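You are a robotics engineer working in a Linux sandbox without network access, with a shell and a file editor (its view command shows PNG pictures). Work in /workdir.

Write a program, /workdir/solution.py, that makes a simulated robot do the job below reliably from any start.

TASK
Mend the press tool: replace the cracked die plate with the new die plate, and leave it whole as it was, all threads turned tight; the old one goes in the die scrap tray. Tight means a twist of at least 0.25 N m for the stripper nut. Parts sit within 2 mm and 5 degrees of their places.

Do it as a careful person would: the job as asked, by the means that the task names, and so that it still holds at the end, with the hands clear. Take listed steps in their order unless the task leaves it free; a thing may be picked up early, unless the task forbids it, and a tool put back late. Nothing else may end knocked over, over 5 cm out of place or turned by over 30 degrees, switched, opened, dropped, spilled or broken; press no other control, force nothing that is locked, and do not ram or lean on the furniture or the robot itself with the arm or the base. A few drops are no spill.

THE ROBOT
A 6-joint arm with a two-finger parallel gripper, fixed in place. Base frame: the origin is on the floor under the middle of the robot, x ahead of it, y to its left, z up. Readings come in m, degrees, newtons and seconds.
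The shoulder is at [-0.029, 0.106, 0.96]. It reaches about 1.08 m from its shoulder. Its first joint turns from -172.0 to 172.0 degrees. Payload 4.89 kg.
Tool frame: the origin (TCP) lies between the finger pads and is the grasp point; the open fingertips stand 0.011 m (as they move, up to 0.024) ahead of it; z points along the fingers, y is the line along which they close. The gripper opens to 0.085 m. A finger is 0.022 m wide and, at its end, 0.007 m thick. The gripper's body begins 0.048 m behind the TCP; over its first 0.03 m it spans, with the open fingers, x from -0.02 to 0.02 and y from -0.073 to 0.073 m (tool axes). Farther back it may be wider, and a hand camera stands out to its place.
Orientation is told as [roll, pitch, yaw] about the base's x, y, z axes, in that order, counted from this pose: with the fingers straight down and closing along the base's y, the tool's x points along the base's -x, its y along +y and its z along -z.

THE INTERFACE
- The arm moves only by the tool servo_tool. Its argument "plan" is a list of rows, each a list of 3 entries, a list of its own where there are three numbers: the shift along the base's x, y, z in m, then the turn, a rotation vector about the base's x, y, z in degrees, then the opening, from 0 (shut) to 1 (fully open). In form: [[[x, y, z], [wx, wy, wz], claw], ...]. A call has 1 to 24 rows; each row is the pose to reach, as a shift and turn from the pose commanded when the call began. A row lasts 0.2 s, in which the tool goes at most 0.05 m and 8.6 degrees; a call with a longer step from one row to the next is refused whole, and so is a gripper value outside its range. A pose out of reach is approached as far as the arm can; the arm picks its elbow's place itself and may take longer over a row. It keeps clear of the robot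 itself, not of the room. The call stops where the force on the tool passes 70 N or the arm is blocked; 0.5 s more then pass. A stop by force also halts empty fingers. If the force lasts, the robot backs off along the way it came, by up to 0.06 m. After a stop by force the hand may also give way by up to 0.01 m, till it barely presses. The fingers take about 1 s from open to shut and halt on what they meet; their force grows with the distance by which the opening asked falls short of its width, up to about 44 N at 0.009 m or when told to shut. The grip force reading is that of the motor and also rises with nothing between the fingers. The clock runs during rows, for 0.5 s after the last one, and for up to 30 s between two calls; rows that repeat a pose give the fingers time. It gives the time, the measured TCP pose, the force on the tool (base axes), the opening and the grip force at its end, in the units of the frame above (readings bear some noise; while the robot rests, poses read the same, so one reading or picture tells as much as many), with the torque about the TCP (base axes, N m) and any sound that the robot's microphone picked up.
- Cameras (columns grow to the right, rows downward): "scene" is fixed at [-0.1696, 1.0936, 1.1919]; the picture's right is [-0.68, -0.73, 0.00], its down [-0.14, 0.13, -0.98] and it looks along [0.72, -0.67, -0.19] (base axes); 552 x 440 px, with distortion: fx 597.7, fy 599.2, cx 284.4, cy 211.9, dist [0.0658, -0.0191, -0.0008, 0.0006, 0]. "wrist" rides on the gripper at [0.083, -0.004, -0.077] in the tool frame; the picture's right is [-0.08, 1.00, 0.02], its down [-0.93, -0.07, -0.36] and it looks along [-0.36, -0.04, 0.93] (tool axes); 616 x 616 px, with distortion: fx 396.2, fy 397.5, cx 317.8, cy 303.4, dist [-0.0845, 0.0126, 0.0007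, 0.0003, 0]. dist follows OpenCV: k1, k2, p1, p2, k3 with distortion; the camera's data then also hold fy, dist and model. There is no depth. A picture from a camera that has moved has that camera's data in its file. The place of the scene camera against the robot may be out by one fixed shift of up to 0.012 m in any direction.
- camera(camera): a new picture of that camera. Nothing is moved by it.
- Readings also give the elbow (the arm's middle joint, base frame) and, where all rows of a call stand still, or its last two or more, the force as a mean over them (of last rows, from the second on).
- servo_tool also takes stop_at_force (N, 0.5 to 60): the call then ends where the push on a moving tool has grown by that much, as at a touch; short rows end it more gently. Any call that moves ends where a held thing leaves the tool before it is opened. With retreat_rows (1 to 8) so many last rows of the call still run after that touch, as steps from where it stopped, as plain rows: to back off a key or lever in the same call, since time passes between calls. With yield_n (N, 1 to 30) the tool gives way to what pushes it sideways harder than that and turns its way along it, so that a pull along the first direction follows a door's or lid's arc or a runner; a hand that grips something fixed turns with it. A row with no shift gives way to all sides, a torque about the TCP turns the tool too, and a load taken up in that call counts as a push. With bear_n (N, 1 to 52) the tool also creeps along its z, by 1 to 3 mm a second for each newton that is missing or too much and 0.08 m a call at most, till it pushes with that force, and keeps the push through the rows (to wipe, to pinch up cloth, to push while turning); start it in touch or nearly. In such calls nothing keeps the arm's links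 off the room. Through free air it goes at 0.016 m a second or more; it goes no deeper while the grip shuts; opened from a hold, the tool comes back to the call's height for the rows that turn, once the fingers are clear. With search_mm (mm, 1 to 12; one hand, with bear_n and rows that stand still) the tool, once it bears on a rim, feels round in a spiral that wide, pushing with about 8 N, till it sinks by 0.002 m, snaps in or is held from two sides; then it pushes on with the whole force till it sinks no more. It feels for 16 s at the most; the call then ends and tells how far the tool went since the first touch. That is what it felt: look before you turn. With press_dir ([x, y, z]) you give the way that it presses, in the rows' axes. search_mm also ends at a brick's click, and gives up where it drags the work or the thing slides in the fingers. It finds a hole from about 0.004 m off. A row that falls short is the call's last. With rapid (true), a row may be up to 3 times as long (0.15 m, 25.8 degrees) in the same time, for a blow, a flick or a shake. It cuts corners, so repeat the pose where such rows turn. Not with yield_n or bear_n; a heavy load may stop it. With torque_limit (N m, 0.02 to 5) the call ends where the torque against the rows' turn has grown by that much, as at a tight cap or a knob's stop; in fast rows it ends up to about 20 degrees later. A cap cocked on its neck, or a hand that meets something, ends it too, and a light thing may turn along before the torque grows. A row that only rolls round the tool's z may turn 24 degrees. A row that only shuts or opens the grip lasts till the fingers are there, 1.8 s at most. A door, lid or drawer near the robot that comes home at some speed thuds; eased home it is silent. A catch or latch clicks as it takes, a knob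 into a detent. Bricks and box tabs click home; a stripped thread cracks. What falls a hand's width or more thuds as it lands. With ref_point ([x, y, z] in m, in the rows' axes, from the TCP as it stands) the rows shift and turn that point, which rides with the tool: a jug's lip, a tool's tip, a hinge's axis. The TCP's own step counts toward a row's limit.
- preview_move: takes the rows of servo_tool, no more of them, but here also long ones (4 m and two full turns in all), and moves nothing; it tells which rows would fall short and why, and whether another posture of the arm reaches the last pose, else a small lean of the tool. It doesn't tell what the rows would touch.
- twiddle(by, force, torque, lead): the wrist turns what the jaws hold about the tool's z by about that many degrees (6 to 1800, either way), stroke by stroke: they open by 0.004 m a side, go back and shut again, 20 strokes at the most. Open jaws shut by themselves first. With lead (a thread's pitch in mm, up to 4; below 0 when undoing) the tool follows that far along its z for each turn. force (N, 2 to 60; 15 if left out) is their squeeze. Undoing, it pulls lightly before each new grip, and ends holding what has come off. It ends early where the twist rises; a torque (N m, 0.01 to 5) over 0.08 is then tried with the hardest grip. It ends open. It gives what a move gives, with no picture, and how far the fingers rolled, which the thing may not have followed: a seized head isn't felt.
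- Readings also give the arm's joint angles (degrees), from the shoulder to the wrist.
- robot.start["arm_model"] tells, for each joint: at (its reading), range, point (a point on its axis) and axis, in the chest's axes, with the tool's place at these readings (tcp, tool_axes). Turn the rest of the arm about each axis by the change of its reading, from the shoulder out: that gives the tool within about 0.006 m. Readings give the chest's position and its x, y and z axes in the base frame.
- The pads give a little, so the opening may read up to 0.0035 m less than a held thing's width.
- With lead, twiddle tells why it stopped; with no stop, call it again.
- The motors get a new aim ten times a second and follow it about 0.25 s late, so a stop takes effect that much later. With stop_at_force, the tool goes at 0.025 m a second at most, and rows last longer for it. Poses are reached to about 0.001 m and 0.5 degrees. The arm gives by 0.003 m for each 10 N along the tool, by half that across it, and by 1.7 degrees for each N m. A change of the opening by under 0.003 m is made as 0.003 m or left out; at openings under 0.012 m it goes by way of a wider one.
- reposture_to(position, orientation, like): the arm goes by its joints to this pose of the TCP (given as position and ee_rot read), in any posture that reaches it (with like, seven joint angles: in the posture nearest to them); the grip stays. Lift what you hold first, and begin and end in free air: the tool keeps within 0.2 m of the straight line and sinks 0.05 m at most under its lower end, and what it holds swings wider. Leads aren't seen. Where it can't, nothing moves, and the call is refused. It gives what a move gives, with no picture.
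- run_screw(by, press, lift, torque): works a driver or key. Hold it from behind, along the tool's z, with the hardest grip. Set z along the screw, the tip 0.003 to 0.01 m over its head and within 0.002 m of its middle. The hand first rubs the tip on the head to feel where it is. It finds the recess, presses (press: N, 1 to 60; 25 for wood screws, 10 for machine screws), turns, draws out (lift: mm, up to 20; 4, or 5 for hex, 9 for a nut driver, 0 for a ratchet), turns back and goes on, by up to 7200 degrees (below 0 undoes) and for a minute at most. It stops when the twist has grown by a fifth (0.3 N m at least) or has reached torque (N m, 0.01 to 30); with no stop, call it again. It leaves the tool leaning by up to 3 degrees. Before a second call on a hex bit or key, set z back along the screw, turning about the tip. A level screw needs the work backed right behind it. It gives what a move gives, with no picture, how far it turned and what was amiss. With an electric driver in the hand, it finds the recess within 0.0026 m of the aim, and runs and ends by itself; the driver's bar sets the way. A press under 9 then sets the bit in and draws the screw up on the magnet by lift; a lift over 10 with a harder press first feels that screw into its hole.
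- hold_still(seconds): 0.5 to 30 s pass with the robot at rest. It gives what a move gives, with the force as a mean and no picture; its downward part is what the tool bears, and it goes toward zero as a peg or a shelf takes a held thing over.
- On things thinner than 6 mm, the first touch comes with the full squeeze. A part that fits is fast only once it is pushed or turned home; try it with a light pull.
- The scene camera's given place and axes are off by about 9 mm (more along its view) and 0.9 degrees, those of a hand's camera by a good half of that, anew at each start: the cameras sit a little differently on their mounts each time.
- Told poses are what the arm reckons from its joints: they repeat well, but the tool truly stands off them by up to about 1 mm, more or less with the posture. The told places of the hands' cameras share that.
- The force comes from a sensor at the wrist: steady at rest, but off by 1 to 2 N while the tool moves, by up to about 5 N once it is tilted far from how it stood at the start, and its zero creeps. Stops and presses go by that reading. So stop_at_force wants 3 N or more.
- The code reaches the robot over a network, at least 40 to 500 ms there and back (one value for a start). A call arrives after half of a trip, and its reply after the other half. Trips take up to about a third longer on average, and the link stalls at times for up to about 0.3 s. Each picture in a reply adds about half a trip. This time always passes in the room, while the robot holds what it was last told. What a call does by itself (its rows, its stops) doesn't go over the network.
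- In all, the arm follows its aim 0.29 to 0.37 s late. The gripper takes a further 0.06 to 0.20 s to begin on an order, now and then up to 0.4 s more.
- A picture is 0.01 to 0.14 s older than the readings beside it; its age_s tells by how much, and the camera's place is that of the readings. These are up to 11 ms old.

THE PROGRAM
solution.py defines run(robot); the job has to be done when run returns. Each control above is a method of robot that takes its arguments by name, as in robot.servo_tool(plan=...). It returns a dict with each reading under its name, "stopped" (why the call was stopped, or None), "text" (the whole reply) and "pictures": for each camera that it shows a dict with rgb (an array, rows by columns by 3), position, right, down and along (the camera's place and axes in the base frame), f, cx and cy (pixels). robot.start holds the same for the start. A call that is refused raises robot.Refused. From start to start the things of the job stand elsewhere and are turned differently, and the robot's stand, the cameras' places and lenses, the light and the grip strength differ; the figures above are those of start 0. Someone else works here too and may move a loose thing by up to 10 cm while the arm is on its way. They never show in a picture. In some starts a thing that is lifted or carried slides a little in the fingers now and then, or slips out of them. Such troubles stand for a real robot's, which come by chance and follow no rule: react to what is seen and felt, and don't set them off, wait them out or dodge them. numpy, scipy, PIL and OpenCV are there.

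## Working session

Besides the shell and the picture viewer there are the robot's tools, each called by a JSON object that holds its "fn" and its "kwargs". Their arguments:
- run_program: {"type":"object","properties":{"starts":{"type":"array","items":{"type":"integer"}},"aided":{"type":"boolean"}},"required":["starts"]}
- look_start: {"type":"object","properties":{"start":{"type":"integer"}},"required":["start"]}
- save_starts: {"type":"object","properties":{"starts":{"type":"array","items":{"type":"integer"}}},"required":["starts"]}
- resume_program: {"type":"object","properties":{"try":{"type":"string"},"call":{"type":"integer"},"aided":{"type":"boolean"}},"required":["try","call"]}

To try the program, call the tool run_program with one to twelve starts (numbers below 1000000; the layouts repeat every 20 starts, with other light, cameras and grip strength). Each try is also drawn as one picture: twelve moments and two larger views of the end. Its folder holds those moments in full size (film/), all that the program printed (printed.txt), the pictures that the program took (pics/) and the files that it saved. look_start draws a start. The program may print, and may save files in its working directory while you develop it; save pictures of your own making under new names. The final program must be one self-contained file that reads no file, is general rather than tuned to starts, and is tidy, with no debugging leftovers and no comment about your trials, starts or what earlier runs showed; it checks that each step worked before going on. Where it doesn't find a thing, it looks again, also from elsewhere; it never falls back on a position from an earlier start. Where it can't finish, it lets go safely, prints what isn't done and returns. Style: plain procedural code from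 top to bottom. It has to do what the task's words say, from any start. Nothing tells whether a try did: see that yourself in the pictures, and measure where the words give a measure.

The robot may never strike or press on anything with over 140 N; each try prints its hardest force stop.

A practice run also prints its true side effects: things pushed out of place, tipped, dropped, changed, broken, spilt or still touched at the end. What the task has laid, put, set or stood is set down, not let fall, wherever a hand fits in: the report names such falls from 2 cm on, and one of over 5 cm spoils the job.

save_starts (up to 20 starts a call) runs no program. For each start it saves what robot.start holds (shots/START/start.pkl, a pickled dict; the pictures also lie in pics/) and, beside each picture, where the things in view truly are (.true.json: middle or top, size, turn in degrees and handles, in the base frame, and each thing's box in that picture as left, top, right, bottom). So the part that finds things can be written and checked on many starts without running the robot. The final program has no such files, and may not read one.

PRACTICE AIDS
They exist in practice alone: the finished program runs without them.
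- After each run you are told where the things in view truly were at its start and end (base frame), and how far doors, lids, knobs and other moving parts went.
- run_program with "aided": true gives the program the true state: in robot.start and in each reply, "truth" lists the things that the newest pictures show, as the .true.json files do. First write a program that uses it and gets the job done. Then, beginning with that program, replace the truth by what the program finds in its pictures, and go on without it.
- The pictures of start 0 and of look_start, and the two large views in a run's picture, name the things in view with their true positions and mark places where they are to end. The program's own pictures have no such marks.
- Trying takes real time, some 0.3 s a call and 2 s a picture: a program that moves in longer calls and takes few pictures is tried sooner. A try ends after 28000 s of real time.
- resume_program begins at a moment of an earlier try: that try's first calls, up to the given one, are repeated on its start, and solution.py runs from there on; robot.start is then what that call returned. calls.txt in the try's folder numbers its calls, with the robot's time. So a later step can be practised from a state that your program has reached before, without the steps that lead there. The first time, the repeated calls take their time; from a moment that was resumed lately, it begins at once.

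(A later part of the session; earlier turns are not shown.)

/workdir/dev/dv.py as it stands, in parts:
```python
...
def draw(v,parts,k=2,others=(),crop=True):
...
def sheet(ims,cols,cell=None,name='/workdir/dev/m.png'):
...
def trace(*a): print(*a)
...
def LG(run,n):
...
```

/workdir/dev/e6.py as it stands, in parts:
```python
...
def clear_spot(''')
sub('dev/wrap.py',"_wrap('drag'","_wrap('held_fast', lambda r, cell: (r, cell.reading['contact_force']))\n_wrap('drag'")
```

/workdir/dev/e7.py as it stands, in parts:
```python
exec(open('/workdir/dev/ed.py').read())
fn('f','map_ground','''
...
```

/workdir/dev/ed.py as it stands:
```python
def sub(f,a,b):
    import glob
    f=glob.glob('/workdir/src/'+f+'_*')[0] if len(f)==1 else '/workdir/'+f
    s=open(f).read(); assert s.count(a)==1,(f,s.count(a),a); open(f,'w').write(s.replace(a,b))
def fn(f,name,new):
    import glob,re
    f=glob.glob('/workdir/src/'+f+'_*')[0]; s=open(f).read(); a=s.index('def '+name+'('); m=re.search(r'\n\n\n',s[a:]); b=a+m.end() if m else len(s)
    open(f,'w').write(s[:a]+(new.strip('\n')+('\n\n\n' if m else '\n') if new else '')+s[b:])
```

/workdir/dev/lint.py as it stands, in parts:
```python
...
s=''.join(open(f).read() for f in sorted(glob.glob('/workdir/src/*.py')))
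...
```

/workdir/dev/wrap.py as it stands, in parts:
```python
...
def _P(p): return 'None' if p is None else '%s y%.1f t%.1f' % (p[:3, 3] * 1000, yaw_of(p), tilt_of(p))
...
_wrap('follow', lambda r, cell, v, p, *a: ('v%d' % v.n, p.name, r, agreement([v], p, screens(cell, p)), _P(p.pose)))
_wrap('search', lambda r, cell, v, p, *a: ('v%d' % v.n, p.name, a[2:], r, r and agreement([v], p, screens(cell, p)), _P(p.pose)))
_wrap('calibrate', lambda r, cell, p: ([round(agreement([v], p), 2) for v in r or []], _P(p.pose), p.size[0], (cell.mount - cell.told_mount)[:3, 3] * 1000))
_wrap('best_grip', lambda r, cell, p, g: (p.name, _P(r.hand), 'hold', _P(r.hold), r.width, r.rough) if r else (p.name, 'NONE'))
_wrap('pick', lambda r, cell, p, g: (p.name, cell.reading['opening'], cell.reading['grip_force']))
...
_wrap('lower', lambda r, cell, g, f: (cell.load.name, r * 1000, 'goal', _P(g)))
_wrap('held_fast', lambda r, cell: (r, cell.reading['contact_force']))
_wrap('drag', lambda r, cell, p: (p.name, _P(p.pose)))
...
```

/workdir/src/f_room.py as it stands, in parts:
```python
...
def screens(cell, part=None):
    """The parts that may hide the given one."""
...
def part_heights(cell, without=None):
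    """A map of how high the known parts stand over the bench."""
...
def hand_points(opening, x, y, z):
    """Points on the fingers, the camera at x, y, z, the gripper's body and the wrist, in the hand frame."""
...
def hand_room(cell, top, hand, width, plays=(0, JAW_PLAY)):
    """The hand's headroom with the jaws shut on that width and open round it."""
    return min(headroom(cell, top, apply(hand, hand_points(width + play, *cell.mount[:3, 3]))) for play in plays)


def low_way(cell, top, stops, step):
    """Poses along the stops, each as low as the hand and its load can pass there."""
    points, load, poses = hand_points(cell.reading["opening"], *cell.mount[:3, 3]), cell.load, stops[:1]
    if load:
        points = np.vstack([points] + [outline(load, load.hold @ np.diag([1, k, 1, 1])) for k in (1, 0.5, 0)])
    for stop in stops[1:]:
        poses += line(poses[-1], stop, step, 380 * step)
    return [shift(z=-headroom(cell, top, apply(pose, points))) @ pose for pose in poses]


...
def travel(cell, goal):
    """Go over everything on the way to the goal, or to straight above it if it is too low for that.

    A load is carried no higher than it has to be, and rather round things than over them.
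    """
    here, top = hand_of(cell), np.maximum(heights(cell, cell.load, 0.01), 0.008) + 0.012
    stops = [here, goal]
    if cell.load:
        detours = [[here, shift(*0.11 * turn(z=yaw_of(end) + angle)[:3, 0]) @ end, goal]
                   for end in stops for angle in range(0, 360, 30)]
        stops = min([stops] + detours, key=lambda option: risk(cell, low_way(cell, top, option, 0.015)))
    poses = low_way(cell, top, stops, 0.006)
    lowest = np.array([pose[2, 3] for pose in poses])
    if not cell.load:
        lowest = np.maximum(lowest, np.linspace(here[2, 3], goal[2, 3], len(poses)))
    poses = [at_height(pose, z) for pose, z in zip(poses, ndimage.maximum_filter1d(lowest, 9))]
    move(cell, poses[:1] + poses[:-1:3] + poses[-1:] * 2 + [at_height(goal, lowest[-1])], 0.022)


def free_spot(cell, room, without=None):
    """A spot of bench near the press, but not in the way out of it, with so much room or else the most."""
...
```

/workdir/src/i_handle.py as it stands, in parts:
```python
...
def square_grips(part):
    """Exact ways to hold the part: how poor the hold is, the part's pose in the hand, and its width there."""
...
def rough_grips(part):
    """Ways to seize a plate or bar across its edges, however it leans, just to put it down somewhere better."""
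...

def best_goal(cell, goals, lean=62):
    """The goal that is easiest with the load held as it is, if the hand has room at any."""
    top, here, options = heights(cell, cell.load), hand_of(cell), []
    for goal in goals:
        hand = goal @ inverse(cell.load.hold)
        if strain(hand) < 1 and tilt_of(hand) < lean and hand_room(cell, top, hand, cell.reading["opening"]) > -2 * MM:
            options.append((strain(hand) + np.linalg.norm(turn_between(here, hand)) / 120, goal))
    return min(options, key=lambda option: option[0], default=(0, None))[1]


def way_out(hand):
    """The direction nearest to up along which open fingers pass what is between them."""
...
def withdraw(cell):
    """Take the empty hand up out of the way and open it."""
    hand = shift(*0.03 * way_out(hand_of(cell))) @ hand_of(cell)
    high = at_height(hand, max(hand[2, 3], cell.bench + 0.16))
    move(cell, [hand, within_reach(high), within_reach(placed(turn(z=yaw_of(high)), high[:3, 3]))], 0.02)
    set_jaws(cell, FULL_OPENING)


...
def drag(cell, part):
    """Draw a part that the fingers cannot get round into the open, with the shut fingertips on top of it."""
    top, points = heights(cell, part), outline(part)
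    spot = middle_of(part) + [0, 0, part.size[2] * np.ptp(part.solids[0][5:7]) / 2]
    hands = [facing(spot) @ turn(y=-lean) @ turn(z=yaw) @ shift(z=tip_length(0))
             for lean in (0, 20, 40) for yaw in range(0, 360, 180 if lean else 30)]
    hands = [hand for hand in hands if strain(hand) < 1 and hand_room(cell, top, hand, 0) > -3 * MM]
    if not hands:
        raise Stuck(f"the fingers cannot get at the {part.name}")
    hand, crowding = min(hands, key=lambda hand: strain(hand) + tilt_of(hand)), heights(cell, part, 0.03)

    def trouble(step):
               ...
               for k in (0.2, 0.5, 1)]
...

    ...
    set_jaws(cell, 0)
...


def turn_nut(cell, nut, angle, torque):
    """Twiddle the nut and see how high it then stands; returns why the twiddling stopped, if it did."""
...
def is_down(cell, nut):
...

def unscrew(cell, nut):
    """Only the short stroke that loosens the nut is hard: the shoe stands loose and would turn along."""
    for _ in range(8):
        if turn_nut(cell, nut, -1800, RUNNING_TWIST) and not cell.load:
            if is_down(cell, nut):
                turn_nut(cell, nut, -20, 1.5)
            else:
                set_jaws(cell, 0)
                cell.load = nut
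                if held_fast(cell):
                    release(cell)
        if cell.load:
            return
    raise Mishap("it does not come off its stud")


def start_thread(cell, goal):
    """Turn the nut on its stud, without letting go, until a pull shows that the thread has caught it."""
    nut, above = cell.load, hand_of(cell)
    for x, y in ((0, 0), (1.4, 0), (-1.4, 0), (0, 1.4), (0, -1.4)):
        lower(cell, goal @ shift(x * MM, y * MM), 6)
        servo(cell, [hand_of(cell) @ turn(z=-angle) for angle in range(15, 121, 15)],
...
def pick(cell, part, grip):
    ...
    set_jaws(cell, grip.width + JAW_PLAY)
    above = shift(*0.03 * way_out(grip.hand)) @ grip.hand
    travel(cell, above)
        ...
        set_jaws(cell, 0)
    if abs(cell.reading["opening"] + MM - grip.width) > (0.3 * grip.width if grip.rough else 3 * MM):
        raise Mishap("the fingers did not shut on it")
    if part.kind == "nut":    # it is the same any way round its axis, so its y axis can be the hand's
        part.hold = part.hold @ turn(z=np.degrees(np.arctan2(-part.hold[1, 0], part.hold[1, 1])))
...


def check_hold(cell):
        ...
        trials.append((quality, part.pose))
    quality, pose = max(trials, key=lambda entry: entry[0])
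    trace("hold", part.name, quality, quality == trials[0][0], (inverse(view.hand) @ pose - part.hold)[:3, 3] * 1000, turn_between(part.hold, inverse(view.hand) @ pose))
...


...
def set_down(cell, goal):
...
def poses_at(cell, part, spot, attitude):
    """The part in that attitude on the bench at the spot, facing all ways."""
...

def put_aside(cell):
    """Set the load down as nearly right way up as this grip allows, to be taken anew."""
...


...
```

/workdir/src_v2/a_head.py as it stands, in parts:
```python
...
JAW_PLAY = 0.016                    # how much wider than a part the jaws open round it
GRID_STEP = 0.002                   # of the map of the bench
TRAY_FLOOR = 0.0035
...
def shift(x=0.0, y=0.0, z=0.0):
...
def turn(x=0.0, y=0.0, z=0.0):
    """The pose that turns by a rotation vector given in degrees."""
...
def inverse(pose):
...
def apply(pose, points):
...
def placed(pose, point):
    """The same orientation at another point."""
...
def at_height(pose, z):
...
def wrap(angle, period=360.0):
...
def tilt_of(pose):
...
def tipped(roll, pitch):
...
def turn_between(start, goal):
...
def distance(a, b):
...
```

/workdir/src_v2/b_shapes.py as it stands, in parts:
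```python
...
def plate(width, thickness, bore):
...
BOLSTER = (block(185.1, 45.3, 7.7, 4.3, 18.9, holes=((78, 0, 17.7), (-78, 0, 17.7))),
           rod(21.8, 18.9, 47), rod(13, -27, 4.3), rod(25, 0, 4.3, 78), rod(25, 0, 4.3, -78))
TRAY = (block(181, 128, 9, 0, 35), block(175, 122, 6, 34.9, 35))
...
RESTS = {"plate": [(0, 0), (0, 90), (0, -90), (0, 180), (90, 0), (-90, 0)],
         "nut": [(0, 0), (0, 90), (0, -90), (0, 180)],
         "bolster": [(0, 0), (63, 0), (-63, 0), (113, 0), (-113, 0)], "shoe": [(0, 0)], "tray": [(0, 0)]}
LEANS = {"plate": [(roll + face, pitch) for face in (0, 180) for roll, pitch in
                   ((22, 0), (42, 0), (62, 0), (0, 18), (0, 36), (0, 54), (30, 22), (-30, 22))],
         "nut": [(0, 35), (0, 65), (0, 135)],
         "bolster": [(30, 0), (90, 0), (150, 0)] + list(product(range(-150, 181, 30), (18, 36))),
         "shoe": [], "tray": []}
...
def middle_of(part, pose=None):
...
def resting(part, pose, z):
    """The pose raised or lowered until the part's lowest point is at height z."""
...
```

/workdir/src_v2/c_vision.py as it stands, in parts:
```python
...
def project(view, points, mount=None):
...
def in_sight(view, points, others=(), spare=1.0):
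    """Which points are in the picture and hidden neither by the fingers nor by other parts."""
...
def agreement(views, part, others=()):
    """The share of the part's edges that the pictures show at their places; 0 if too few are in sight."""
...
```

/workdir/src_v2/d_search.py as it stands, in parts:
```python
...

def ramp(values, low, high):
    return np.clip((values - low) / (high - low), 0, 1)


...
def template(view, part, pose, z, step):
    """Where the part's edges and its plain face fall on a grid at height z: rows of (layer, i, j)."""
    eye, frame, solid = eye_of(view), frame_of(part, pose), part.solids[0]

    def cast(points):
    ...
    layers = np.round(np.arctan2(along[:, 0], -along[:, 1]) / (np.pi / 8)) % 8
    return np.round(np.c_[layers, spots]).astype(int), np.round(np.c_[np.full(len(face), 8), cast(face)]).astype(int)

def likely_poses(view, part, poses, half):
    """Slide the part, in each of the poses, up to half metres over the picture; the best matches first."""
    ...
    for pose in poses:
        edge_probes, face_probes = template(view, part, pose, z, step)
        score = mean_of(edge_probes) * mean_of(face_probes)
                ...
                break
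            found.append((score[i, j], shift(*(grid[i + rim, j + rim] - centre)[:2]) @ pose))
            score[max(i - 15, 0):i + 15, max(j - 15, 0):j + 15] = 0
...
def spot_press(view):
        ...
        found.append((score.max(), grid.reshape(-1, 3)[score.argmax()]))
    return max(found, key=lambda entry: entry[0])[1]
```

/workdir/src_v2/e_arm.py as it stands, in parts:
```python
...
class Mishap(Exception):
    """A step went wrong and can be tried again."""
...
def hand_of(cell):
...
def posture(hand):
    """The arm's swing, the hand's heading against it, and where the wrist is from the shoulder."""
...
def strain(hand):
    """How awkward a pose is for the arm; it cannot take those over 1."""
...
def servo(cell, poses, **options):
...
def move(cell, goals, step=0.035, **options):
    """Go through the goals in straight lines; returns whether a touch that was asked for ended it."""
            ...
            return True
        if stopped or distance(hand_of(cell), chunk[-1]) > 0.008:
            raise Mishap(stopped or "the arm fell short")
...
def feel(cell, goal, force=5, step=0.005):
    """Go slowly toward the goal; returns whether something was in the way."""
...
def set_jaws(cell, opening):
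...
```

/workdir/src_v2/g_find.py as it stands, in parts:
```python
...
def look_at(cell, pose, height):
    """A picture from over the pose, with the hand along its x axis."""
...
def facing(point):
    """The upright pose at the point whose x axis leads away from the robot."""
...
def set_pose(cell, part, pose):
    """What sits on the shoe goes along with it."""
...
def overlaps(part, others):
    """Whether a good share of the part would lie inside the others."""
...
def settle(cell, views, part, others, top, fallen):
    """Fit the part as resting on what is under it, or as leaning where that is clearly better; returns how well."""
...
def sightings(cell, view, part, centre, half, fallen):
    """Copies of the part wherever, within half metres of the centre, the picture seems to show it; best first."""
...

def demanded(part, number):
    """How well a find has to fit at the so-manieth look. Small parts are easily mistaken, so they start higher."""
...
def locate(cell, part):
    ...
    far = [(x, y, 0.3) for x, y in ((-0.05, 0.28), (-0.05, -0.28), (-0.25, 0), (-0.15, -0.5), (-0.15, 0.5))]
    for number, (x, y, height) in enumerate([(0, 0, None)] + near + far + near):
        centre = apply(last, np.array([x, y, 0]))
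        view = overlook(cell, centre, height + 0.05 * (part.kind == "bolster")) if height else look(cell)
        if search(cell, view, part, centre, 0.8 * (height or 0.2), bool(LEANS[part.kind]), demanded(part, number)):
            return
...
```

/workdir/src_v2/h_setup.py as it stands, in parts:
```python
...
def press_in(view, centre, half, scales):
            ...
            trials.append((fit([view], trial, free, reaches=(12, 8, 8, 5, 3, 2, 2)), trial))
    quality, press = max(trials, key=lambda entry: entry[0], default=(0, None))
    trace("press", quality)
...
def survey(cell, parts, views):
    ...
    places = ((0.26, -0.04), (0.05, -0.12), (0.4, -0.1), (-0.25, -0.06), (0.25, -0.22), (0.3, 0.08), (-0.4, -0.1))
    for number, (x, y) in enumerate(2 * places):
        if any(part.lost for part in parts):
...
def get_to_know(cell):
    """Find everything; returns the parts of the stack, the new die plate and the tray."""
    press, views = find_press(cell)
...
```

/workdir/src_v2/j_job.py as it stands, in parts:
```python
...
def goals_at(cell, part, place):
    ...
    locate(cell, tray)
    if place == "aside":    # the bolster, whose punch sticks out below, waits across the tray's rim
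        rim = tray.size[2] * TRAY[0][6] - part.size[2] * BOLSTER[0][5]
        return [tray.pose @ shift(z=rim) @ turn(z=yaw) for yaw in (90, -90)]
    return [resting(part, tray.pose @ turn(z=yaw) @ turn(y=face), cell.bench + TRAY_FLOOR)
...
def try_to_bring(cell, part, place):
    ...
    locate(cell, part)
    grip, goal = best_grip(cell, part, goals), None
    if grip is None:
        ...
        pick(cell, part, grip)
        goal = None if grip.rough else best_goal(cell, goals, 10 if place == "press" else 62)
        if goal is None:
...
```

```bash
cd /workdir && for s in 100 103 106; do grep -B4 -m1 "fell short" runs/018_start$s/log.txt | cut -c1-210; done; echo; for s in 100 101 102 103 104 105 106 107 108 111; do echo "== $s"; grep "INJECT\|MISHAP\|search.*True 0.*\|drag\|best_grip.*\(True\|NONE\)\|done" runs/018_start$s/log.txt | grep -v "slipped\|(False" | sed -E 's/^\[[0-9]+\|[0-9]+\] //; s/INJECT (.*) \[.*height (.*)/DROP \1 h\2/; s/search v[0-9]+ .* True (\S+) .* (t\S+) .*/\1\2/; s/bring =* done.*/./; s/best_grip.*True.*/rough/; s/best_grip.*NONE.*/none/; s/drag.*/drag/; s/MISHAP .*(met|shut|short).*/\1/' | tr '\n' ' '; echo; done
```

```text
[319|1285] best_grip new die plate NONE (0.1s)
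[322|1295]   * servo_tool {'stop_at_force': 5} [0.6541, 0.4418, 0.7793] [0.3, -0.1, 36.8] F [-1.2, 0.1, 1.9] M [-0.02, -0.24, 0.03] o 0.0 stopped in row 11: the force on the tool changed by as much as was asked
[323|1300]   * servo_tool {'bear_n': 14, 'press_dir': [0, 0, -1]} [0.6769, 0.3885, 0.7793] [0.4, -0.3, 36.8] F [-4.1, 3.7, 15.9] M [-0.14, -0.1, -0.02] o 0.0    
[323|1300] drag new die plate [676.22 386.14 742.  ] y78.7 t0.0 (0.1s)
[324|1303] MISHAP new die plate the arm fell short
[373|1450] best_grip guide plate NONE (0.1s)
[376|1459]   * servo_tool {'stop_at_force': 5} [0.7865, 0.1319, 0.7809] [0.0, -0.3, 10.3] F [1.0, -1.6, 0.2] M [0.22, 0.13, 0.06] o 0.0 stopped in row 11: the force on the tool changed by as much as was asked; 
[377|1464]   * servo_tool {'bear_n': 14, 'press_dir': [0, 0, -1]} [0.7299, 0.1368, 0.7808] [0.0, -0.8, 10.3] F [4.9, -0.3, 14.4] M [0.18, 0.07, 0.03] o 0.0    
[377|1464] drag guide plate [726.99 136.71 748.4 ] y-98.4 t0.0 (0.1s)
[378|1466] MISHAP guide plate the arm fell short
[678|2301] best_grip punch bolster NONE (0.0s)
[681|2309]   * servo_tool {'stop_at_force': 5} [0.8024, 0.4432, 0.8212] [-0.1, 0.2, 30.8] F [-1.2, 0.7, 0.8] M [-0.06, -0.28, 0.01] o 0.0 stopped in row 5: the force on the tool changed by as much as was asked;
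[682|2314]   * servo_tool {'bear_n': 14, 'press_dir': [0, 0, -1]} [0.7889, 0.3866, 0.821] [-0.1, -0.3, 30.9] F [-1.0, 2.9, 13.9] M [-0.01, -0.29, -0.02] o 0.0    
[682|2314] drag punch bolster [776.55 382.72 775.8 ] y-78.1 t113.0 (0.1s)
[683|2316] MISHAP punch bolster the arm fell short

== 100
DROP punch bolster h127.0 0.906t0.7 . . . DROP stripper plate h43.5 0.923t0.0 DROP stripper plate h43.4 0.928t0.0 . . . DROP new die plate h94.6 0.793t0.0 none drag 0.885t0.0 none drag short 0.887t0.0 . DROP guide plate h69.0 0.932t0.0 . . DROP left nut h102.3 0.922t0.0 . . . . 
== 101
. . . DROP stripper plate h53.2 0.941t0.0 . . DROP cracked die plate h52.0 0.953t0.0 0.705t90.0 . . . 0.728t0.0 . . . . shut 0.9t0.0 DROP cracked die plate h71.8 0.917t0.0 none drag 0.936t0.0 . 
== 102
. . . DROP stripper plate h53.5 0.936t0.0 . DROP guide plate h69.2 0.94t17.1 none drag 0.967t0.0 0.953t0.0 none drag 0.975t0.0 DROP guide plate h41.7 0.98t0.0 DROP guide plate h42.1 0.983t0.0 . DROP cracked die plate h92.2 0.964t0.0 none drag 0.876t0.0 none drag 0.904t0.0 0.921t0.7 . 0.833t0.0 DROP new die plate h88.2 0.914t0.0 . . . . . . . 
== 103
DROP punch bolster h68.7 0.871t0.0 . DROP right nut h110.3 0.793t90.3 none drag 0.859t90.0 . . . . . . DROP guide plate h100.0 0.941t0.0 none drag short 0.928t0.0 DROP guide plate h99.8 0.97t0.0 none drag short 0.964t0.0 met 0.995t0.0 DROP guide plate h100.3 0.965t0.0 DROP guide plate h100.2 0.964t0.0 . . . . . . 
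== 104
. . . . . . DROP new die plate h126.5 0.948t0.0 0.933t0.0 . DROP guide plate h93.6 0.904t0.0 none drag 0.968t0.0 . . . . . DROP cracked die plate h86.4 0.977t0.0 none drag 0.961t0.0 DROP cracked die plate h69.1 0.972t0.0 DROP cracked die plate h68.9 0.973t0.0 . 
== 105
. . . . . . DROP new die plate h44.3 0.939t0.0 . . . shut 0.963t0.0 . . . . 
== 106
. . DROP left nut h51.4 0.601t90.0 DROP left nut h54.9 0.774t90.0 met 0.737t90.0 0.933t0.0 . . . DROP cracked die plate h84.2 0.956t0.0 . . DROP guide plate h53.7 0.901t0.0 . . shut 0.997t0.0 DROP left nut h109.6 0.989t0.0 . . DROP punch bolster h136.2 0.848t113.0 none drag short 0.873t113.0 rough 
== 107
. . DROP left nut h101.6 0.938t0.2 . DROP stripper plate h78.4 0.997t0.0 . . . DROP new die plate h43.4 0.994t0.0 0.991t0.0 met 0.979t0.0 DROP new die plate h43.1 0.98t0.0 
== 108
DROP punch bolster h64.2 0.95t0.0 . DROP right nut h102.8 0.927t0.5 . . . . . . . . DROP left nut h102.7 0.818t180.0 . DROP right nut h101.1 0.794t180.0 0.957t0.0 . DROP punch bolster h65.6 0.82t113.0 met 0.823t113.0 
== 111
. . . . . . DROP new die plate h42.6 0.98t0.0 . 0.978t19.4 0.988t0.0 rough 0.984t0.0 . . . DROP right nut h100.7 
```

```bash
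cd /workdir && cat > dev/e8.py <<'E'
exec(open('/workdir/dev/ed.py').read())
sub('b','''           rod(21.8, 18.9, 47), rod(13, -27, 4.3), rod(25, 0, 4.3, 78), rod(25, 0, 4.3, -78))''',
'''           rod(21.8, 18.9, 47), rod(25.5, -2.2, 4.3), rod(13, -27, -2.2), rod(25, 0, 4.3, 78), rod(25, 0, 4.3, -78))''')
sub('b','''         "nut": [(0, 0), (0, 90), (0, -90), (0, 180)],
         "bolster": [(0, 0), (63, 0), (-63, 0), (113, 0), (-113, 0)], "shoe": [(0, 0)], "tray": [(0, 0)]}''',
'''         "nut": [(0, 0), (0, 65), (0, -65), (0, 90), (0, -90), (0, 180)],
         "bolster": [(0, 0), (63, 0), (-63, 0), (90, 0), (-90, 0), (113, 0), (-113, 0)],
         "shoe": [(0, 0)], "tray": [(0, 0)]}''')
sub('b','''"nut": [(0, 35), (0, 65), (0, 135)],
         "bolster": [(30, 0), (90, 0), (150, 0)]''','''"nut": [(0, 35), (0, 135)],
         "bolster": [(30, 0), (150, 0), (180, 0)]''')
sub('e','distance(hand_of(cell), chunk[-1]) > 0.008','distance(hand_of(cell), chunk[-1]) > 0.012')
sub('f','hand_points(width + play, *cell.mount[:3, 3]))) for play in plays)','hand_points(width + play, *cell.told_mount[:3, 3])))\n               for play in plays)')
sub('f','hand_points(cell.reading["opening"], *cell.mount[:3, 3])','hand_points(cell.reading["opening"], *cell.told_mount[:3, 3])')
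fn('g','search','''
def search(cell, view, part, centre, half, fallen, finds):
    """Look for the part in the picture and check what is found from near by; returns whether it is now found.

    The best find of each picture is added to finds. Small parts are easily mistaken, so after only a few
    pictures they have to fit especially well.
    """
    others, top, checked = screens(cell, part), part_heights(cell, part), []
    enough = GOOD_FIT[part.kind] + max(0.18 - 0.025 * len(finds), 0) * bool(LEANS[part.kind])
    finds.append((0, None))
    for sighting in sightings(cell, view, part, centre, half, fallen):
        middle = middle_of(sighting)
        if finds[-1][0] > enough or len(checked) == 2 or any(np.linalg.norm(middle - old) < 0.03 for old in checked):
            continue
        checked.append(middle)
        near = look_at(cell, shift(*-0.04 * facing(middle)[:3, 0]) @ placed(sighting.pose, middle),
                       LOOK_HEIGHT[part.kind])
        trials = [sighting] + sightings(cell, near, part, middle, 0.04, fallen)[:10]
        quality, best = best_of((settle(cell, [view, near], trial, others, top, fallen), trial) for trial in trials)
        trace("near", near.n, part.name, quality, agreement([near], best, others), middle_of(best) * 1000, tilt_of(best.pose))
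        finds[-1] = best_of([finds[-1], (min(quality, agreement([near], best, others)), best)])
    quality, best = best_of(finds)
    if quality <= enough:
        return False
    if part.pose is not None and best.pose[:3, 0] @ part.pose[:3, 0] < 0:
        best.pose = best.pose @ turn(z=180)
    set_pose(cell, part, best.pose)
    part.size = best.size
    return True
''')
fn('g','demanded','')
sub('g','''    for number, (x, y, height) in enumerate([(0, 0, None)] + near + far + near):''','''    finds = []
    for x, y, height in [(0, 0, None)] + near + far + near:''')
sub('g','bool(LEANS[part.kind]), demanded(part, number))','bool(LEANS[part.kind]), finds)')
sub('h','''    for number, (x, y) in enumerate(2 * places):''','''    finds = {part.name: [] for part in parts}
    for x, y in 2 * places:''')
sub('h','demanded(part, number)','finds[part.name]')
sub('h','"""Find everything; returns the parts of the stack, the new die plate and the tray."""','"""Find everything; returns the parts of the stack and the new die plate."""')
sub('d','''def ramp(values''','''def best_of(rated):
    """Of pairs of a score and a thing, the one with the highest score."""
    return max(rated, key=lambda entry: entry[0], default=(0, None))


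def ramp(values''')
sub('d','return max(found, key=lambda entry: entry[0])[1]','return best_of(found)[1]')
sub('h','max(trials, key=lambda entry: entry[0], default=(0, None))','best_of(trials)')
sub('i','max(trials, key=lambda entry: entry[0])','best_of(trials)')
fn('i','best_grip','''
def has_room(cell, top, hand, width, spare):
    """Whether the arm can take the pose, and the hand can come and go along its fingers."""
    return (strain(hand) < 1 and hand_room(cell, top, hand, width) > spare
            and hand_room(cell, top, hand @ shift(z=APPROACH), width, (JAW_PLAY,)) > spare)


def open_goals(cell, top, goals, hold, width):
    """The goals that a part held in this way can be brought to."""
    return [goal for goal in goals if has_room(cell, top, goal @ inverse(hold), width, -2 * MM)]


def best_grip(cell, top, part, goals):
    """The soundest grip that has room and from which the part is easiest to put at one of the goals, if any."""
    widened, options = widen(top, 0.006), []
    grips = [(False, *grip) for grip in square_grips(part)]
    if part.kind != "nut" and abs(part.pose[2, 1]) > 0.1:
        grips += [(True, *grip) for grip in rough_grips(part)]
    for rough, poorness, hold, width in grips:
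        hand = part.pose @ inverse(hold)
        if has_room(cell, top, hand, width, 0.5 * MM):
            cramped = hand_room(cell, widened, hand, width, (JAW_PLAY,)) < 0.5 * MM
            tried = sum(distance(hand, earlier) < 0.008 for earlier in part.blocked)
            ends = np.array(goals[:4]) @ inverse(hold)
            later = 50 if rough else min(tilt_of(end) / 10 + min(strain(end), 2) for end in ends)
            cost = poorness + strain(hand) + tilt_of(hand) / 40 + 3 * cramped + 6 * tried + later
            if tried < 2:
                options.append(SimpleNamespace(cost=cost, hand=hand, hold=hold, width=width, rough=rough))
    options.sort(key=lambda grip: grip.cost)
    direct = (grip for grip in options if grip.cost < options[0].cost + 3
              and open_goals(cell, top, goals, grip.hold, grip.width))
    return next(direct, options[0] if options else None)
'''.replace('goals[:4]','goals'))
fn('i','best_goal','''
def best_goal(cell, goals):
    """The goal that is easiest with the load held as it is, if the hand has room at any."""
    hold, here = cell.load.hold, hand_of(cell)

    def effort(goal):
        return strain(goal @ inverse(hold)) + np.linalg.norm(turn_between(here @ hold, goal)) / 120

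    return min(open_goals(cell, heights(cell, cell.load), goals, hold, cell.reading["opening"]),
               key=effort, default=None)
''')
fn('i','way_out','')
sub('i','hand = shift(*0.03 * way_out(hand_of(cell))) @ hand_of(cell)','hand = hand_of(cell) @ shift(z=APPROACH)')
sub('i','above = shift(*0.03 * way_out(grip.hand)) @ grip.hand','above = grip.hand @ shift(z=APPROACH)')
sub('a','''GRID_STEP =''','''APPROACH = 0.03                     # the straight way in and out along the fingers
GRID_STEP =''')
fn('f','heights','''
def heights(cell, without=None):
    return np.maximum(cell.ground, part_heights(cell, without))


def widen(top, margin):
    width = 2 * round(margin / GRID_STEP) + 1
    return cv2.dilate(top, cv2.getStructuringElement(cv2.MORPH_ELLIPSE, (width, width)))
''')
sub('f','heights(cell, cell.load, 0.01)','widen(heights(cell, cell.load), 0.01)')
sub('i','heights(cell, part, 0.03)','widen(top, 0.03)')
fn('i','release','''
def release(cell, play=JAW_PLAY):
    cell.load = None
    set_jaws(cell, cell.reading["opening"] + play)
''')
fn('i','held_fast','''
def held_fast(cell, angle=0):
    """Whether the nut withstands a light, lasting pull, also while it is undone by the angle."""
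    if not feel(cell, shift(z=0.012) @ hand_of(cell), 4, 0.0012):
        return False
    pulled, lead = shift(z=2.5 * MM) @ hand_of(cell), THREAD_PITCH * MM * angle / 360
    angles = [0] * 4 + list(range(0, angle, 15)) + [angle] * 2
    servo(cell, [pulled @ turn(z=step) for step in angles], **{"torque_limit": RUNNING_TWIST} if angle else {})
    if pulled[2, 3] - hand_of(cell)[2, 3] < 1.2 * MM - lead / 2:
        return False
    servo(cell, [shift(z=lead - 2.5 * MM) @ hand_of(cell)])
    return True
''')
fn('i','unscrew','''
def unscrew(cell, nut):
    """The shoe stands loose and would turn along, so only the short stroke that loosens the nut is hard.

    The last turns are made under a pull, which keeps the nut from jamming where its thread ends.
    """
    for _ in range(20):
        if not is_down(cell, nut):
            hand = at_height(hand_of(cell), nut.pose[2, 3] - nut.hold[2, 3])
            move(cell, [hand @ turn(z=-30 - posture(hand)[1])])
            set_jaws(cell, 0)
            cell.load = nut
            if held_fast(cell, 175):
                nut.pose = hand_of(cell) @ nut.hold
                release(cell, 0.012)
        elif turn_nut(cell, nut, -360, RUNNING_TWIST) and not cell.load:
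            turn_nut(cell, nut, -20, 1.5)
        if cell.load:
            return
    raise Mishap("it does not come off its stud")
''')
sub('i','''3 * MM):
        raise Mishap("the fingers did not shut on it")''','''3 * MM):
        cell.load = None
        raise Mishap("the fingers did not shut on it")''')
fn('i','put_aside','''
def across_tray(cell, bolster):
    """The bolster, whose punch sticks out below, can wait upright across the tray's rim."""
    rim = cell.tray.size[2] * TRAY[0][6] - bolster.size[2] * BOLSTER[0][5]
    return [cell.tray.pose @ shift(z=rim) @ turn(z=yaw) for yaw in (90, -90)]


def put_aside(cell):
    """Set the load down in the way from which the next grip gets it most nearly right way up."""
    part, top, width = cell.load, heights(cell, cell.load), cell.reading["opening"]
    room = np.hypot(*part.solids[0][2:4]) + 0.02
    spot = free_spot(cell, max(room, 0.06 if tilt_of(part.hold) < 20 else 0.11), part)
    upright = across_tray(cell, part) if part.kind == "bolster" else poses_at(cell, part, spot, turn())
    rests = [pose for rest in RESTS[part.kind][1:] for pose in poses_at(cell, part, spot, tipped(*rest))]
    hanging = sorted((turn(x=roll) @ part.hold for roll in ((-40, 40) if width < 0.018 else (0,))), key=tilt_of)

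    def next_cost(goal):
        there = copy(part)
        there.pose = goal
        grip = best_grip(cell, top, there, upright)
        return (grip.cost if grip else 99) + tilt_of(goal @ inverse(part.hold)) / 40

    for number, goals in enumerate([upright, rests] + [poses_at(cell, part, spot, way) for way in hanging]):
        goals = open_goals(cell, top, goals, part.hold, width)
        if goals:
            set_down(cell, min(goals, key=next_cost) if number else best_goal(cell, goals))
            part.lost = number > 1
            return
    raise Mishap("there is nowhere to put it")
''')
sub('j','''    if place == "aside":    # the bolster, whose punch sticks out below, waits across the tray's rim
        rim = tray.size[2] * TRAY[0][6] - part.size[2] * BOLSTER[0][5]
        return [tray.pose @ shift(z=rim) @ turn(z=yaw) for yaw in (90, -90)]''','''    if place == "aside":
        return across_tray(cell, part)''')
sub('j','best_grip(cell, part, goals), None','best_grip(cell, heights(cell, part), part, goals), None')
sub('j','''        goal = None if grip.rough else best_goal(cell, goals, 10 if place == "press" else 62)''','''        if not grip.rough and (place != "press" or tilt_of(grip.hold) < 10):
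            goal = best_goal(cell, goals)''')
sub('dev/wrap.py',"lambda r, cell, p, g: (p.name, _P(r.hand)","lambda r, cell, top, p, g: None if not any(p is q for q in cell.parts) else (p.name, _P(r.hand)")
sub('dev/wrap.py',"p.name, a[2:], r,","p.name, (a[2], len(a[3])), r,")
E
python dev/e8.py && python dev/lint.py | grep -v unused; cat > dev/t24.py <<'E'
exec(open('/workdir/dev/dv.py').read())
import re
from multiprocessing import Pool
SOL={'punch bolster':BOLSTER}
TN={'guide plate':'strip guide plate','left nut':'stripper nut','right nut':'stripper nut'}
def job(a):
    run,n,name=a
    c,v=LG(run,n); p=c.by[name]; c.by['punch bolster'].solids=BOLSTER; p.lost=True
    ts=[t for t in v.truth if t['name']==TN.get(name,name) and 'centre' in t]
    ts=[t for t in ts if not any(o is not p and o.kind=='nut'==p.kind and np.linalg.norm(middle_of(o)-t['centre'])<.012 for o in c.parts)]
    if not ts: return None
    t=ts[0]; ce=np.array(t['centre'])
    if not in_sight(v,ce[None]+[[0,0,.01],[.02,0,.01],[-.02,0,.01],[0,.02,.01],[0,-.02,.01]]).all(): return None
    t0=time.process_time(); h=v.hand[2,3]-c.bench; mid=v.hand[:3,3]+.22*h*facing(v.hand[:3,3])[:3,0]
    if np.abs(mid-ce)[:2].max()>.8*h: return None
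    S=sightings(c,v,p,mid,.8*h,True); o=screens(c,p)
    good=[k for k,s in enumerate(S) if np.linalg.norm(middle_of(s)-ce)<.012 and abs(tilt_of(s.pose)-t['tilt'])<15]
    nearby=[k for k,s in enumerate(S) if np.linalg.norm((middle_of(s)-ce)[:2])<.03]
    return run,n,name,round(t['tilt']),round(h,2),good[:1],nearby[:1],[round(agreement([v],S[k],o),2) for k in good[:1]],round(time.process_time()-t0)
if __name__=='__main__':
    J=[]
    for d in sorted(glob.glob('/workdir/runs/'+sys.argv[1])):
        for m in re.finditer(r'search v(\d+) ([\w ]+) \(True',open(d+'/log.txt').read()):
            if sys.argv[2] in m.group(2): J.append((os.path.basename(d),int(m.group(1)),m.group(2)))
    R=[r for r in Pool(2).map(job,J,1) if r]
    for r in R:
        if r[5]!=[0]: print(*r)
    print(len(R),'first',sum(r[5]==[0] for r in R),'found',sum(bool(r[5]) for r in R),'near',sum(bool(r[6]) for r in R),'t',np.mean([r[-1] for r in R]))
E
OMP_NUM_THREADS=1 python dev/t24.py '018_*' nut
```

```text
018_start103 29 right nut 90 0.16 [1] [0] [0.72] 4
018_start103 31 right nut 90 0.26 [2] [2] [0.74] 6
018_start103 34 right nut 90 0.2 [] [] [] 4
018_start103 35 right nut 90 0.2 [] [] [] 5
018_start103 36 right nut 90 0.2 [] [] [] 5
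018_start103 37 right nut 90 0.2 [] [] [] 5
018_start103 50 right nut 90 0.16 [] [] [] 4
018_start103 51 right nut 90 0.26 [] [] [] 6
018_start103 53 right nut 90 0.2 [] [] [] 5
018_start103 54 right nut 90 0.2 [] [] [] 5
018_start106 34 left nut 90 0.2 [] [] [] 5
018_start106 36 left nut 90 0.2 [] [] [] 5
018_start106 37 left nut 90 0.2 [] [] [] 5
018_start106 39 left nut 90 0.3 [] [] [] 7
018_start106 53 left nut 90 0.26 [1] [1] [0.77] 6
018_start106 62 left nut 90 0.16 [] [] [] 4
018_start106 64 left nut 90 0.26 [1] [1] [0.72] 6
018_start106 67 left nut 90 0.2 [] [] [] 5
018_start106 69 left nut 90 0.2 [] [] [] 5
018_start106 70 left nut 90 0.2 [] [] [] 5
018_start106 71 left nut 90 0.2 [1] [1] [0.74] 5
018_start108 28 right nut 0 0.16 [] [] [] 4
018_start111 92 right nut 65 0.16 [] [] [] 3
018_start111 94 right nut 65 0.26 [1] [1] [0.75] 6
018_start111 97 right nut 65 0.2 [] [] [] 5
018_start111 98 right nut 65 0.2 [] [] [] 5
018_start111 99 right nut 65 0.2 [] [] [] 4
018_start111 100 right nut 65 0.2 [] [] [] 5
018_start111 103 right nut 65 0.3 [] [1] [] 7
018_start111 112 right nut 65 0.26 [1] [1] [0.75] 6
018_start111 114 right nut 65 0.2 [] [] [] 5
018_start111 115 right nut 65 0.2 [] [] [] 5
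018_start111 116 right nut 65 0.2 [] [] [] 4
018_start111 117 right nut 65 0.2 [] [] [] 5
61 first 27 found 34 near 35 t 4.967213114754099
```

```bash
cd /workdir && OMP_NUM_THREADS=1 timeout 570 python dev/t24.py '018_*' bolster
```

```text
018_start109 28 punch bolster 113 0.25 [] [] [] 24
018_start109 39 punch bolster 113 0.25 [] [0] [] 11
018_start109 41 punch bolster 113 0.25 [] [] [] 24
018_start109 59 punch bolster 113 0.25 [] [0] [] 11
018_start109 68 punch bolster 90 0.27 [] [] [] 10
018_start109 82 punch bolster 90 0.25 [] [] [] 13
45 first 39 found 39 near 41 t 18.377777777777776
```

```bash
cd /workdir && cat > dev/t25.py <<'E'
exec(open('/workdir/dev/dv.py').read())
ims=[]
for run,n,name in (('018_start111',98,'right nut'),('018_start111',92,'right nut'),('018_start103',34,'right nut'),('018_start103',50,'right nut'),('018_start106',34,'left nut'),('018_start106',62,'left nut'),('018_start109',68,'punch bolster'),('018_start109',41,'punch bolster')):
    c,v=LG(run,n); p=c.by[name]; p.lost=True; c.by['punch bolster'].solids=BOLSTER
    t=[t for t in v.truth if name[-3:] in t['name'] and t.get('tilt',0)>20][0]; ce=np.array(t['centre']); o=screens(c,p); top=part_heights(c,p)
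    att=(0,round(t['tilt'])) if p.kind=='nut' else (round(t['tilt']),0)
    pose=resting(p,tipped(*att),c.bench); best=[]
    for yaw in range(0,360,20 if p.kind=='nut' else 6):
        q=copy(p); P=turn(z=yaw)@pose; q.pose=shift(*(ce-middle_of(p,P))[:2])@P
        best.append((fit([v],q,SLIDING,o),q))
    qq,q=best_of(best); ims.append(draw(v,[q],5 if p.kind=='nut' else 2,o))
    h=v.hand[2,3]-c.bench; mid=v.hand[:3,3]+.22*h*facing(v.hand[:3,3])[:3,0]
    poses=[shift(*mid[:2],l)@turn(z=y)@pose for l in LEVELS for y in range(0,360,20 if p.kind=='nut' else 8)]
    LP=likely_poses(v,p,poses,.8*h); out=[]
    for k,P in enumerate(LP):
        if np.linalg.norm(project(v,middle_of(p,P))-project(v,middle_of(q)))<20:
            s=copy(p); s.pose=P; out.append((k,round((P[2,3]-q.pose[2,3])*1000),round(np.linalg.norm(turn_between(P,q.pose))),round(settle(c,[v],s,o,top,True),2),round(distance(s.pose,q.pose)*1000)))
    print(run,n,round(qq,2),'overlap',overlaps(q,o),len(LP),out)
sheet(ims,4,380)
E
python dev/t25.py
```

```text
018_start111 98 0.82 overlap False 108 [(2, 22, 100, 0.38, 12), (9, 22, 100, np.float64(0.44), 29), (25, 22, 40, 0.29, 16), (32, 50, 120, 0.37, 22), (34, 50, 80, 0.3, 18), (37, 50, 40, 0.18, 5), (49, 50, 20, 0.42, 7), (78, 50, 140, 0.29, 25), (87, 22, 20, 0.24, 13), (97, 50, 0, 0.64, 8)]
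018_start111 92 0.8 overlap False 115 [(1, 0, 1, 0.46, 7), (3, 22, 121, 0.41, 15), (6, 0, 99, np.float64(0.47), 7), (7, 0, 101, 0.35, 22), (11, 0, 81, 0.47, 21), (24, 0, 61, 0.42, 13), (28, 0, 141, 0.33, 16), (29, 22, 1, np.float64(0.52), 30), (55, 22, 79, 0.35, 7), (56, 50, 141, 0.49, 13), (65, 50, 79, 0.38, 14), (72, 50, 41, 0.23, 2), (82, 50, 99, 0.44, 17), (83, 50, 1, 0.79, 0), (112, 50, 159, 0.35, 17)]
018_start103 34 0.0 overlap True 105 [(46, 0, 140, 0.25, 65), (65, 0, 160, 0.24, 69), (78, 0, 120, 0.13, 70), (90, 22, 40, 0.52, 59), (94, 22, 20, np.float64(0.0), 26), (98, 22, 0, np.float64(0.0), 24), (100, 0, 140, 0.0, 30)]
018_start103 50 0.69 overlap False 114 [(98, 50, 90, 0.48, 16), (111, 50, 70, 0.43, 16)]
018_start106 34 0.75 overlap False 111 [(0, 0, 1, 0.38, 11), (4, 0, 81, 0.29, 9), (5, 0, 79, 0.49, 13), (9, 22, 81, 0.47, 14), (10, 22, 179, 0.34, 17), (11, 22, 99, 0.52, 16), (17, 0, 19, 0.32, 13), (18, 22, 19, 0.72, 1), (20, 22, 79, 0.52, 16), (25, 50, 1, 0.43, 12), (26, 22, 159, 0.37, 17), (41, 50, 179, 0.5, 26), (42, 50, 99, 0.43, 22), (54, 50, 119, 0.25, 24), (55, 50, 79, 0.54, 16), (94, 50, 141, 0.32, 22), (97, 50, 41, 0.24, 6)]
018_start106 62 0.84 overlap False 106 [(0, 0, 2, 0.45, 4), (1, 0, 102, 0.4, 18), (2, 0, 82, 0.38, 20), (3, 0, 98, 0.52, 13), (4, 0, 18, 0.47, 4), (6, 22, 102, 0.57, 15), (8, 22, 98, 0.52, 14), (13, 22, 2, 0.84, 0), (17, 0, 162, 0.37, 19), (18, 0, 178, 0.45, 17), (24, 22, 82, 0.38, 18), (27, 22, 18, 0.85, 0), (32, 22, 78, 0.39, 11), (35, 22, 178, 0.44, 19), (42, 50, 102, 0.57, 13), (58, 22, 42, 0.3, 11), (62, 0, 118, 0.37, 16), (76, 50, 42, 0.29, 7), (81, 50, 98, 0.55, 19), (83, 50, 78, 0.54, 15), (91, 50, 2, 0.84, 0)]
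018_start109 68 0.88 overlap False 2 [(0, 0, 3, 0.56, 9), (1, 22, 3, 0.32, 10)]
018_start109 41 0.77 overlap False 25 [(9, 0, 2, 0.53, 11), (11, 0, 10, 0.39, 10)]
```

View /workdir/dev/m.png

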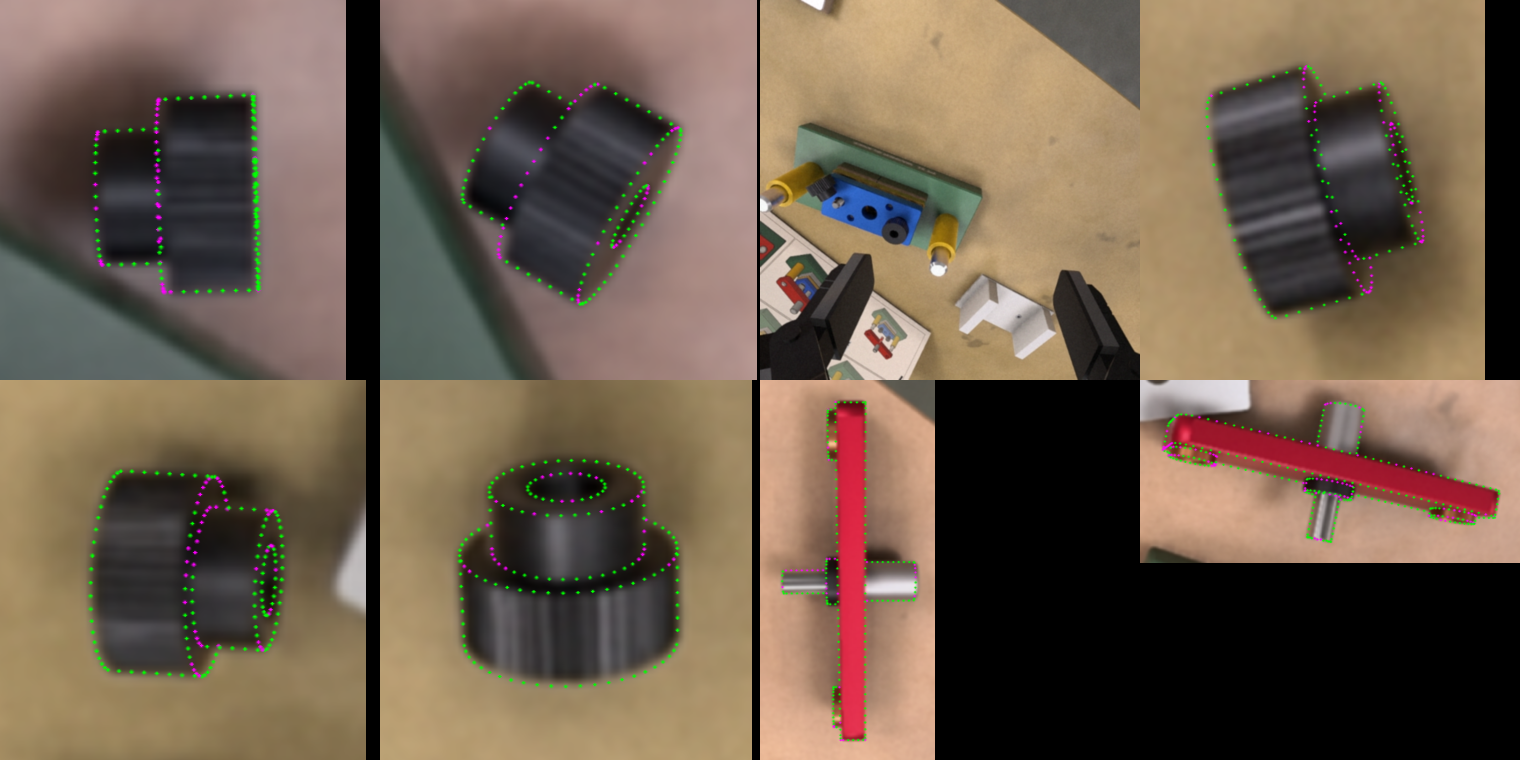

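```bash
cd /workdir && cat > dev/e9.py <<'E'
exec(open('/workdir/dev/ed.py').read())
sub('d','''    """Where the part's edges and its plain face fall on a grid at height z: rows of (layer, i, j)."""''',
'''    """Where the part's edges and its plain face fall on a grid at height z, as rows of (layer, i, j).

    The third result tells how much farther the part has to move than its likeness on the grid.
    """''')
sub('d','''    return np.round(np.c_[layers, spots]).astype(int), np.round(np.c_[np.full(len(face), 8), cast(face)]).astype(int)''',
'''    return (np.round(np.c_[layers, spots]).astype(int), np.round(np.c_[np.full(len(face), 8), cast(face)]).astype(int),
            (eye[2] - apply(frame, points)[:, 2].mean()) / (eye[2] - z))''')
sub('d','edge_probes, face_probes = template','edge_probes, face_probes, gearing = template')
sub('d','shift(*(grid[i + rim, j + rim] - centre)[:2]) @ pose','shift(*gearing * (grid[i + rim, j + rim] - centre)[:2]) @ pose')
E
python dev/e9.py; OMP_NUM_THREADS=1 python dev/t24.py '018_*' nut
```

```text
018_start103 31 right nut 90 0.26 [2] [2] [0.73] 3
018_start103 34 right nut 90 0.2 [] [] [] 2
018_start103 36 right nut 90 0.2 [] [] [] 2
018_start103 37 right nut 90 0.2 [] [] [] 3
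018_start103 50 right nut 90 0.16 [] [] [] 2
018_start103 51 right nut 90 0.26 [] [] [] 3
018_start103 53 right nut 90 0.2 [] [] [] 3
018_start103 54 right nut 90 0.2 [] [] [] 2
018_start106 32 left nut 90 0.26 [1] [1] [0.89] 3
018_start106 37 left nut 90 0.2 [] [] [] 3
018_start106 39 left nut 90 0.3 [] [] [] 4
018_start106 53 left nut 90 0.26 [2] [2] [0.78] 3
018_start106 64 left nut 90 0.26 [3] [3] [0.73] 3
018_start106 67 left nut 90 0.2 [] [] [] 3
018_start108 78 left nut 180 0.26 [4] [4] [0.84] 3
018_start111 94 right nut 65 0.26 [1] [1] [0.75] 3
018_start111 97 right nut 65 0.2 [] [] [] 3
018_start111 100 right nut 65 0.2 [] [] [] 3
018_start111 112 right nut 65 0.26 [2] [2] [0.74] 3
018_start111 114 right nut 65 0.2 [] [] [] 3
61 first 41 found 48 near 48 t 2.6885245901639343
```

```bash
cd /workdir && sed -i "s/^for run,n,name in .*/for run,n,name in (('018_start111',97,'right nut'),('018_start111',100,'right nut'),('018_start103',51,'right nut'),('018_start103',50,'right nut'),('018_start103',53,'right nut'),('018_start106',37,'left nut'),('018_start106',67,'left nut')):/; s/len(LP),out)/len(LP),out[:5])/" dev/t25.py && cat >> dev/t25.py <<'E'
for run,n,name in (('018_start108',78,'left nut'),('018_start106',64,'left nut'),('018_start111',112,'right nut')):
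    c,v=LG(run,n); p=c.by[name]; p.lost=True; h=v.hand[2,3]-c.bench; mid=v.hand[:3,3]+.22*h*facing(v.hand[:3,3])[:3,0]
    for s in sightings(c,v,p,mid,.8*h,True)[:3]:
        print(run,middle_of(s)*1000,tilt_of(s.pose),agreement([v],s,screens(c,p))); ims.append(draw(v,[s],5,screens(c,p)))
sheet(ims,6,250)
E
python dev/t25.py
```

```text
018_start111 97 0.55 overlap False 132 [(8, 22, 143, 0.33, 16), (9, 22, 23, 0.5, 6), (13, 0, 143, np.float64(0.2), 17), (16, 0, 3, 0.53, 0), (19, 50, 23, 0.49, 4)]
018_start111 100 0.71 overlap False 121 [(2, 22, 82, 0.61, 11), (3, 0, 138, np.float64(0.49), 13), (5, 0, 82, 0.63, 10), (12, 22, 102, np.float64(0.5), 26), (14, 22, 62, 0.44, 14)]
018_start103 51 0.77 overlap False 134 [(12, 0, 90, 0.57, 16), (14, 0, 10, 0.75, 0), (20, 22, 90, 0.56, 16), (21, 0, 110, 0.45, 16), (23, 22, 10, 0.75, 0)]
018_start103 50 0.69 overlap False 117 [(5, 0, 90, 0.52, 14), (7, 0, 110, 0.45, 18), (15, 22, 90, 0.52, 19), (16, 0, 70, 0.37, 6), (21, 0, 110, 0.42, 16)]
018_start103 53 0.75 overlap False 124 [(17, 0, 107, 0.46, 14), (21, 0, 13, 0.73, 0), (27, 0, 87, 0.51, 13), (28, 0, 93, 0.47, 14), (30, 0, 7, 0.74, 0)]
018_start106 37 0.82 overlap False 114 [(2, 0, 102, 0.45, 13), (5, 0, 98, 0.45, 17), (8, 0, 178, 0.51, 26), (11, 0, 82, 0.55, 16), (15, 22, 102, 0.44, 18)]
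018_start106 67 0.74 overlap False 138 [(0, 22, 81, 0.49, 13), (1, 0, 81, 0.5, 13), (4, 0, 61, 0.39, 11), (6, 0, 101, 0.54, 17), (9, 22, 61, 0.41, 11)]
018_start108 [583.7  557.8  767.35] 1.2074182697257333e-06 0.8745705622106629
018_start108 [583.71 557.81 767.35] 1.2074182697257333e-06 0.8706592220772543
018_start108 [583.74 557.83 767.35] 0.0 0.8652101456168931
018_start106 [516.2  480.76 767.39] 1.643390611904792 0.9808762111320531
018_start106 [514.44 472.73 778.3 ] 1.7075472925031877e-06 0.8710948292104159
018_start106 [514.39 472.74 778.3 ] 1.7075472925031877e-06 0.8676816759529644
018_start111 [561.06 577.83 822.77] 0.0 0.7906510830489976
018_start111 [633.68 348.61 750.45] 64.99999999999962 0.7419860247334581
018_start111 [513.17 545.74 750.45] 64.99999999999923 0.7388163125348424
```

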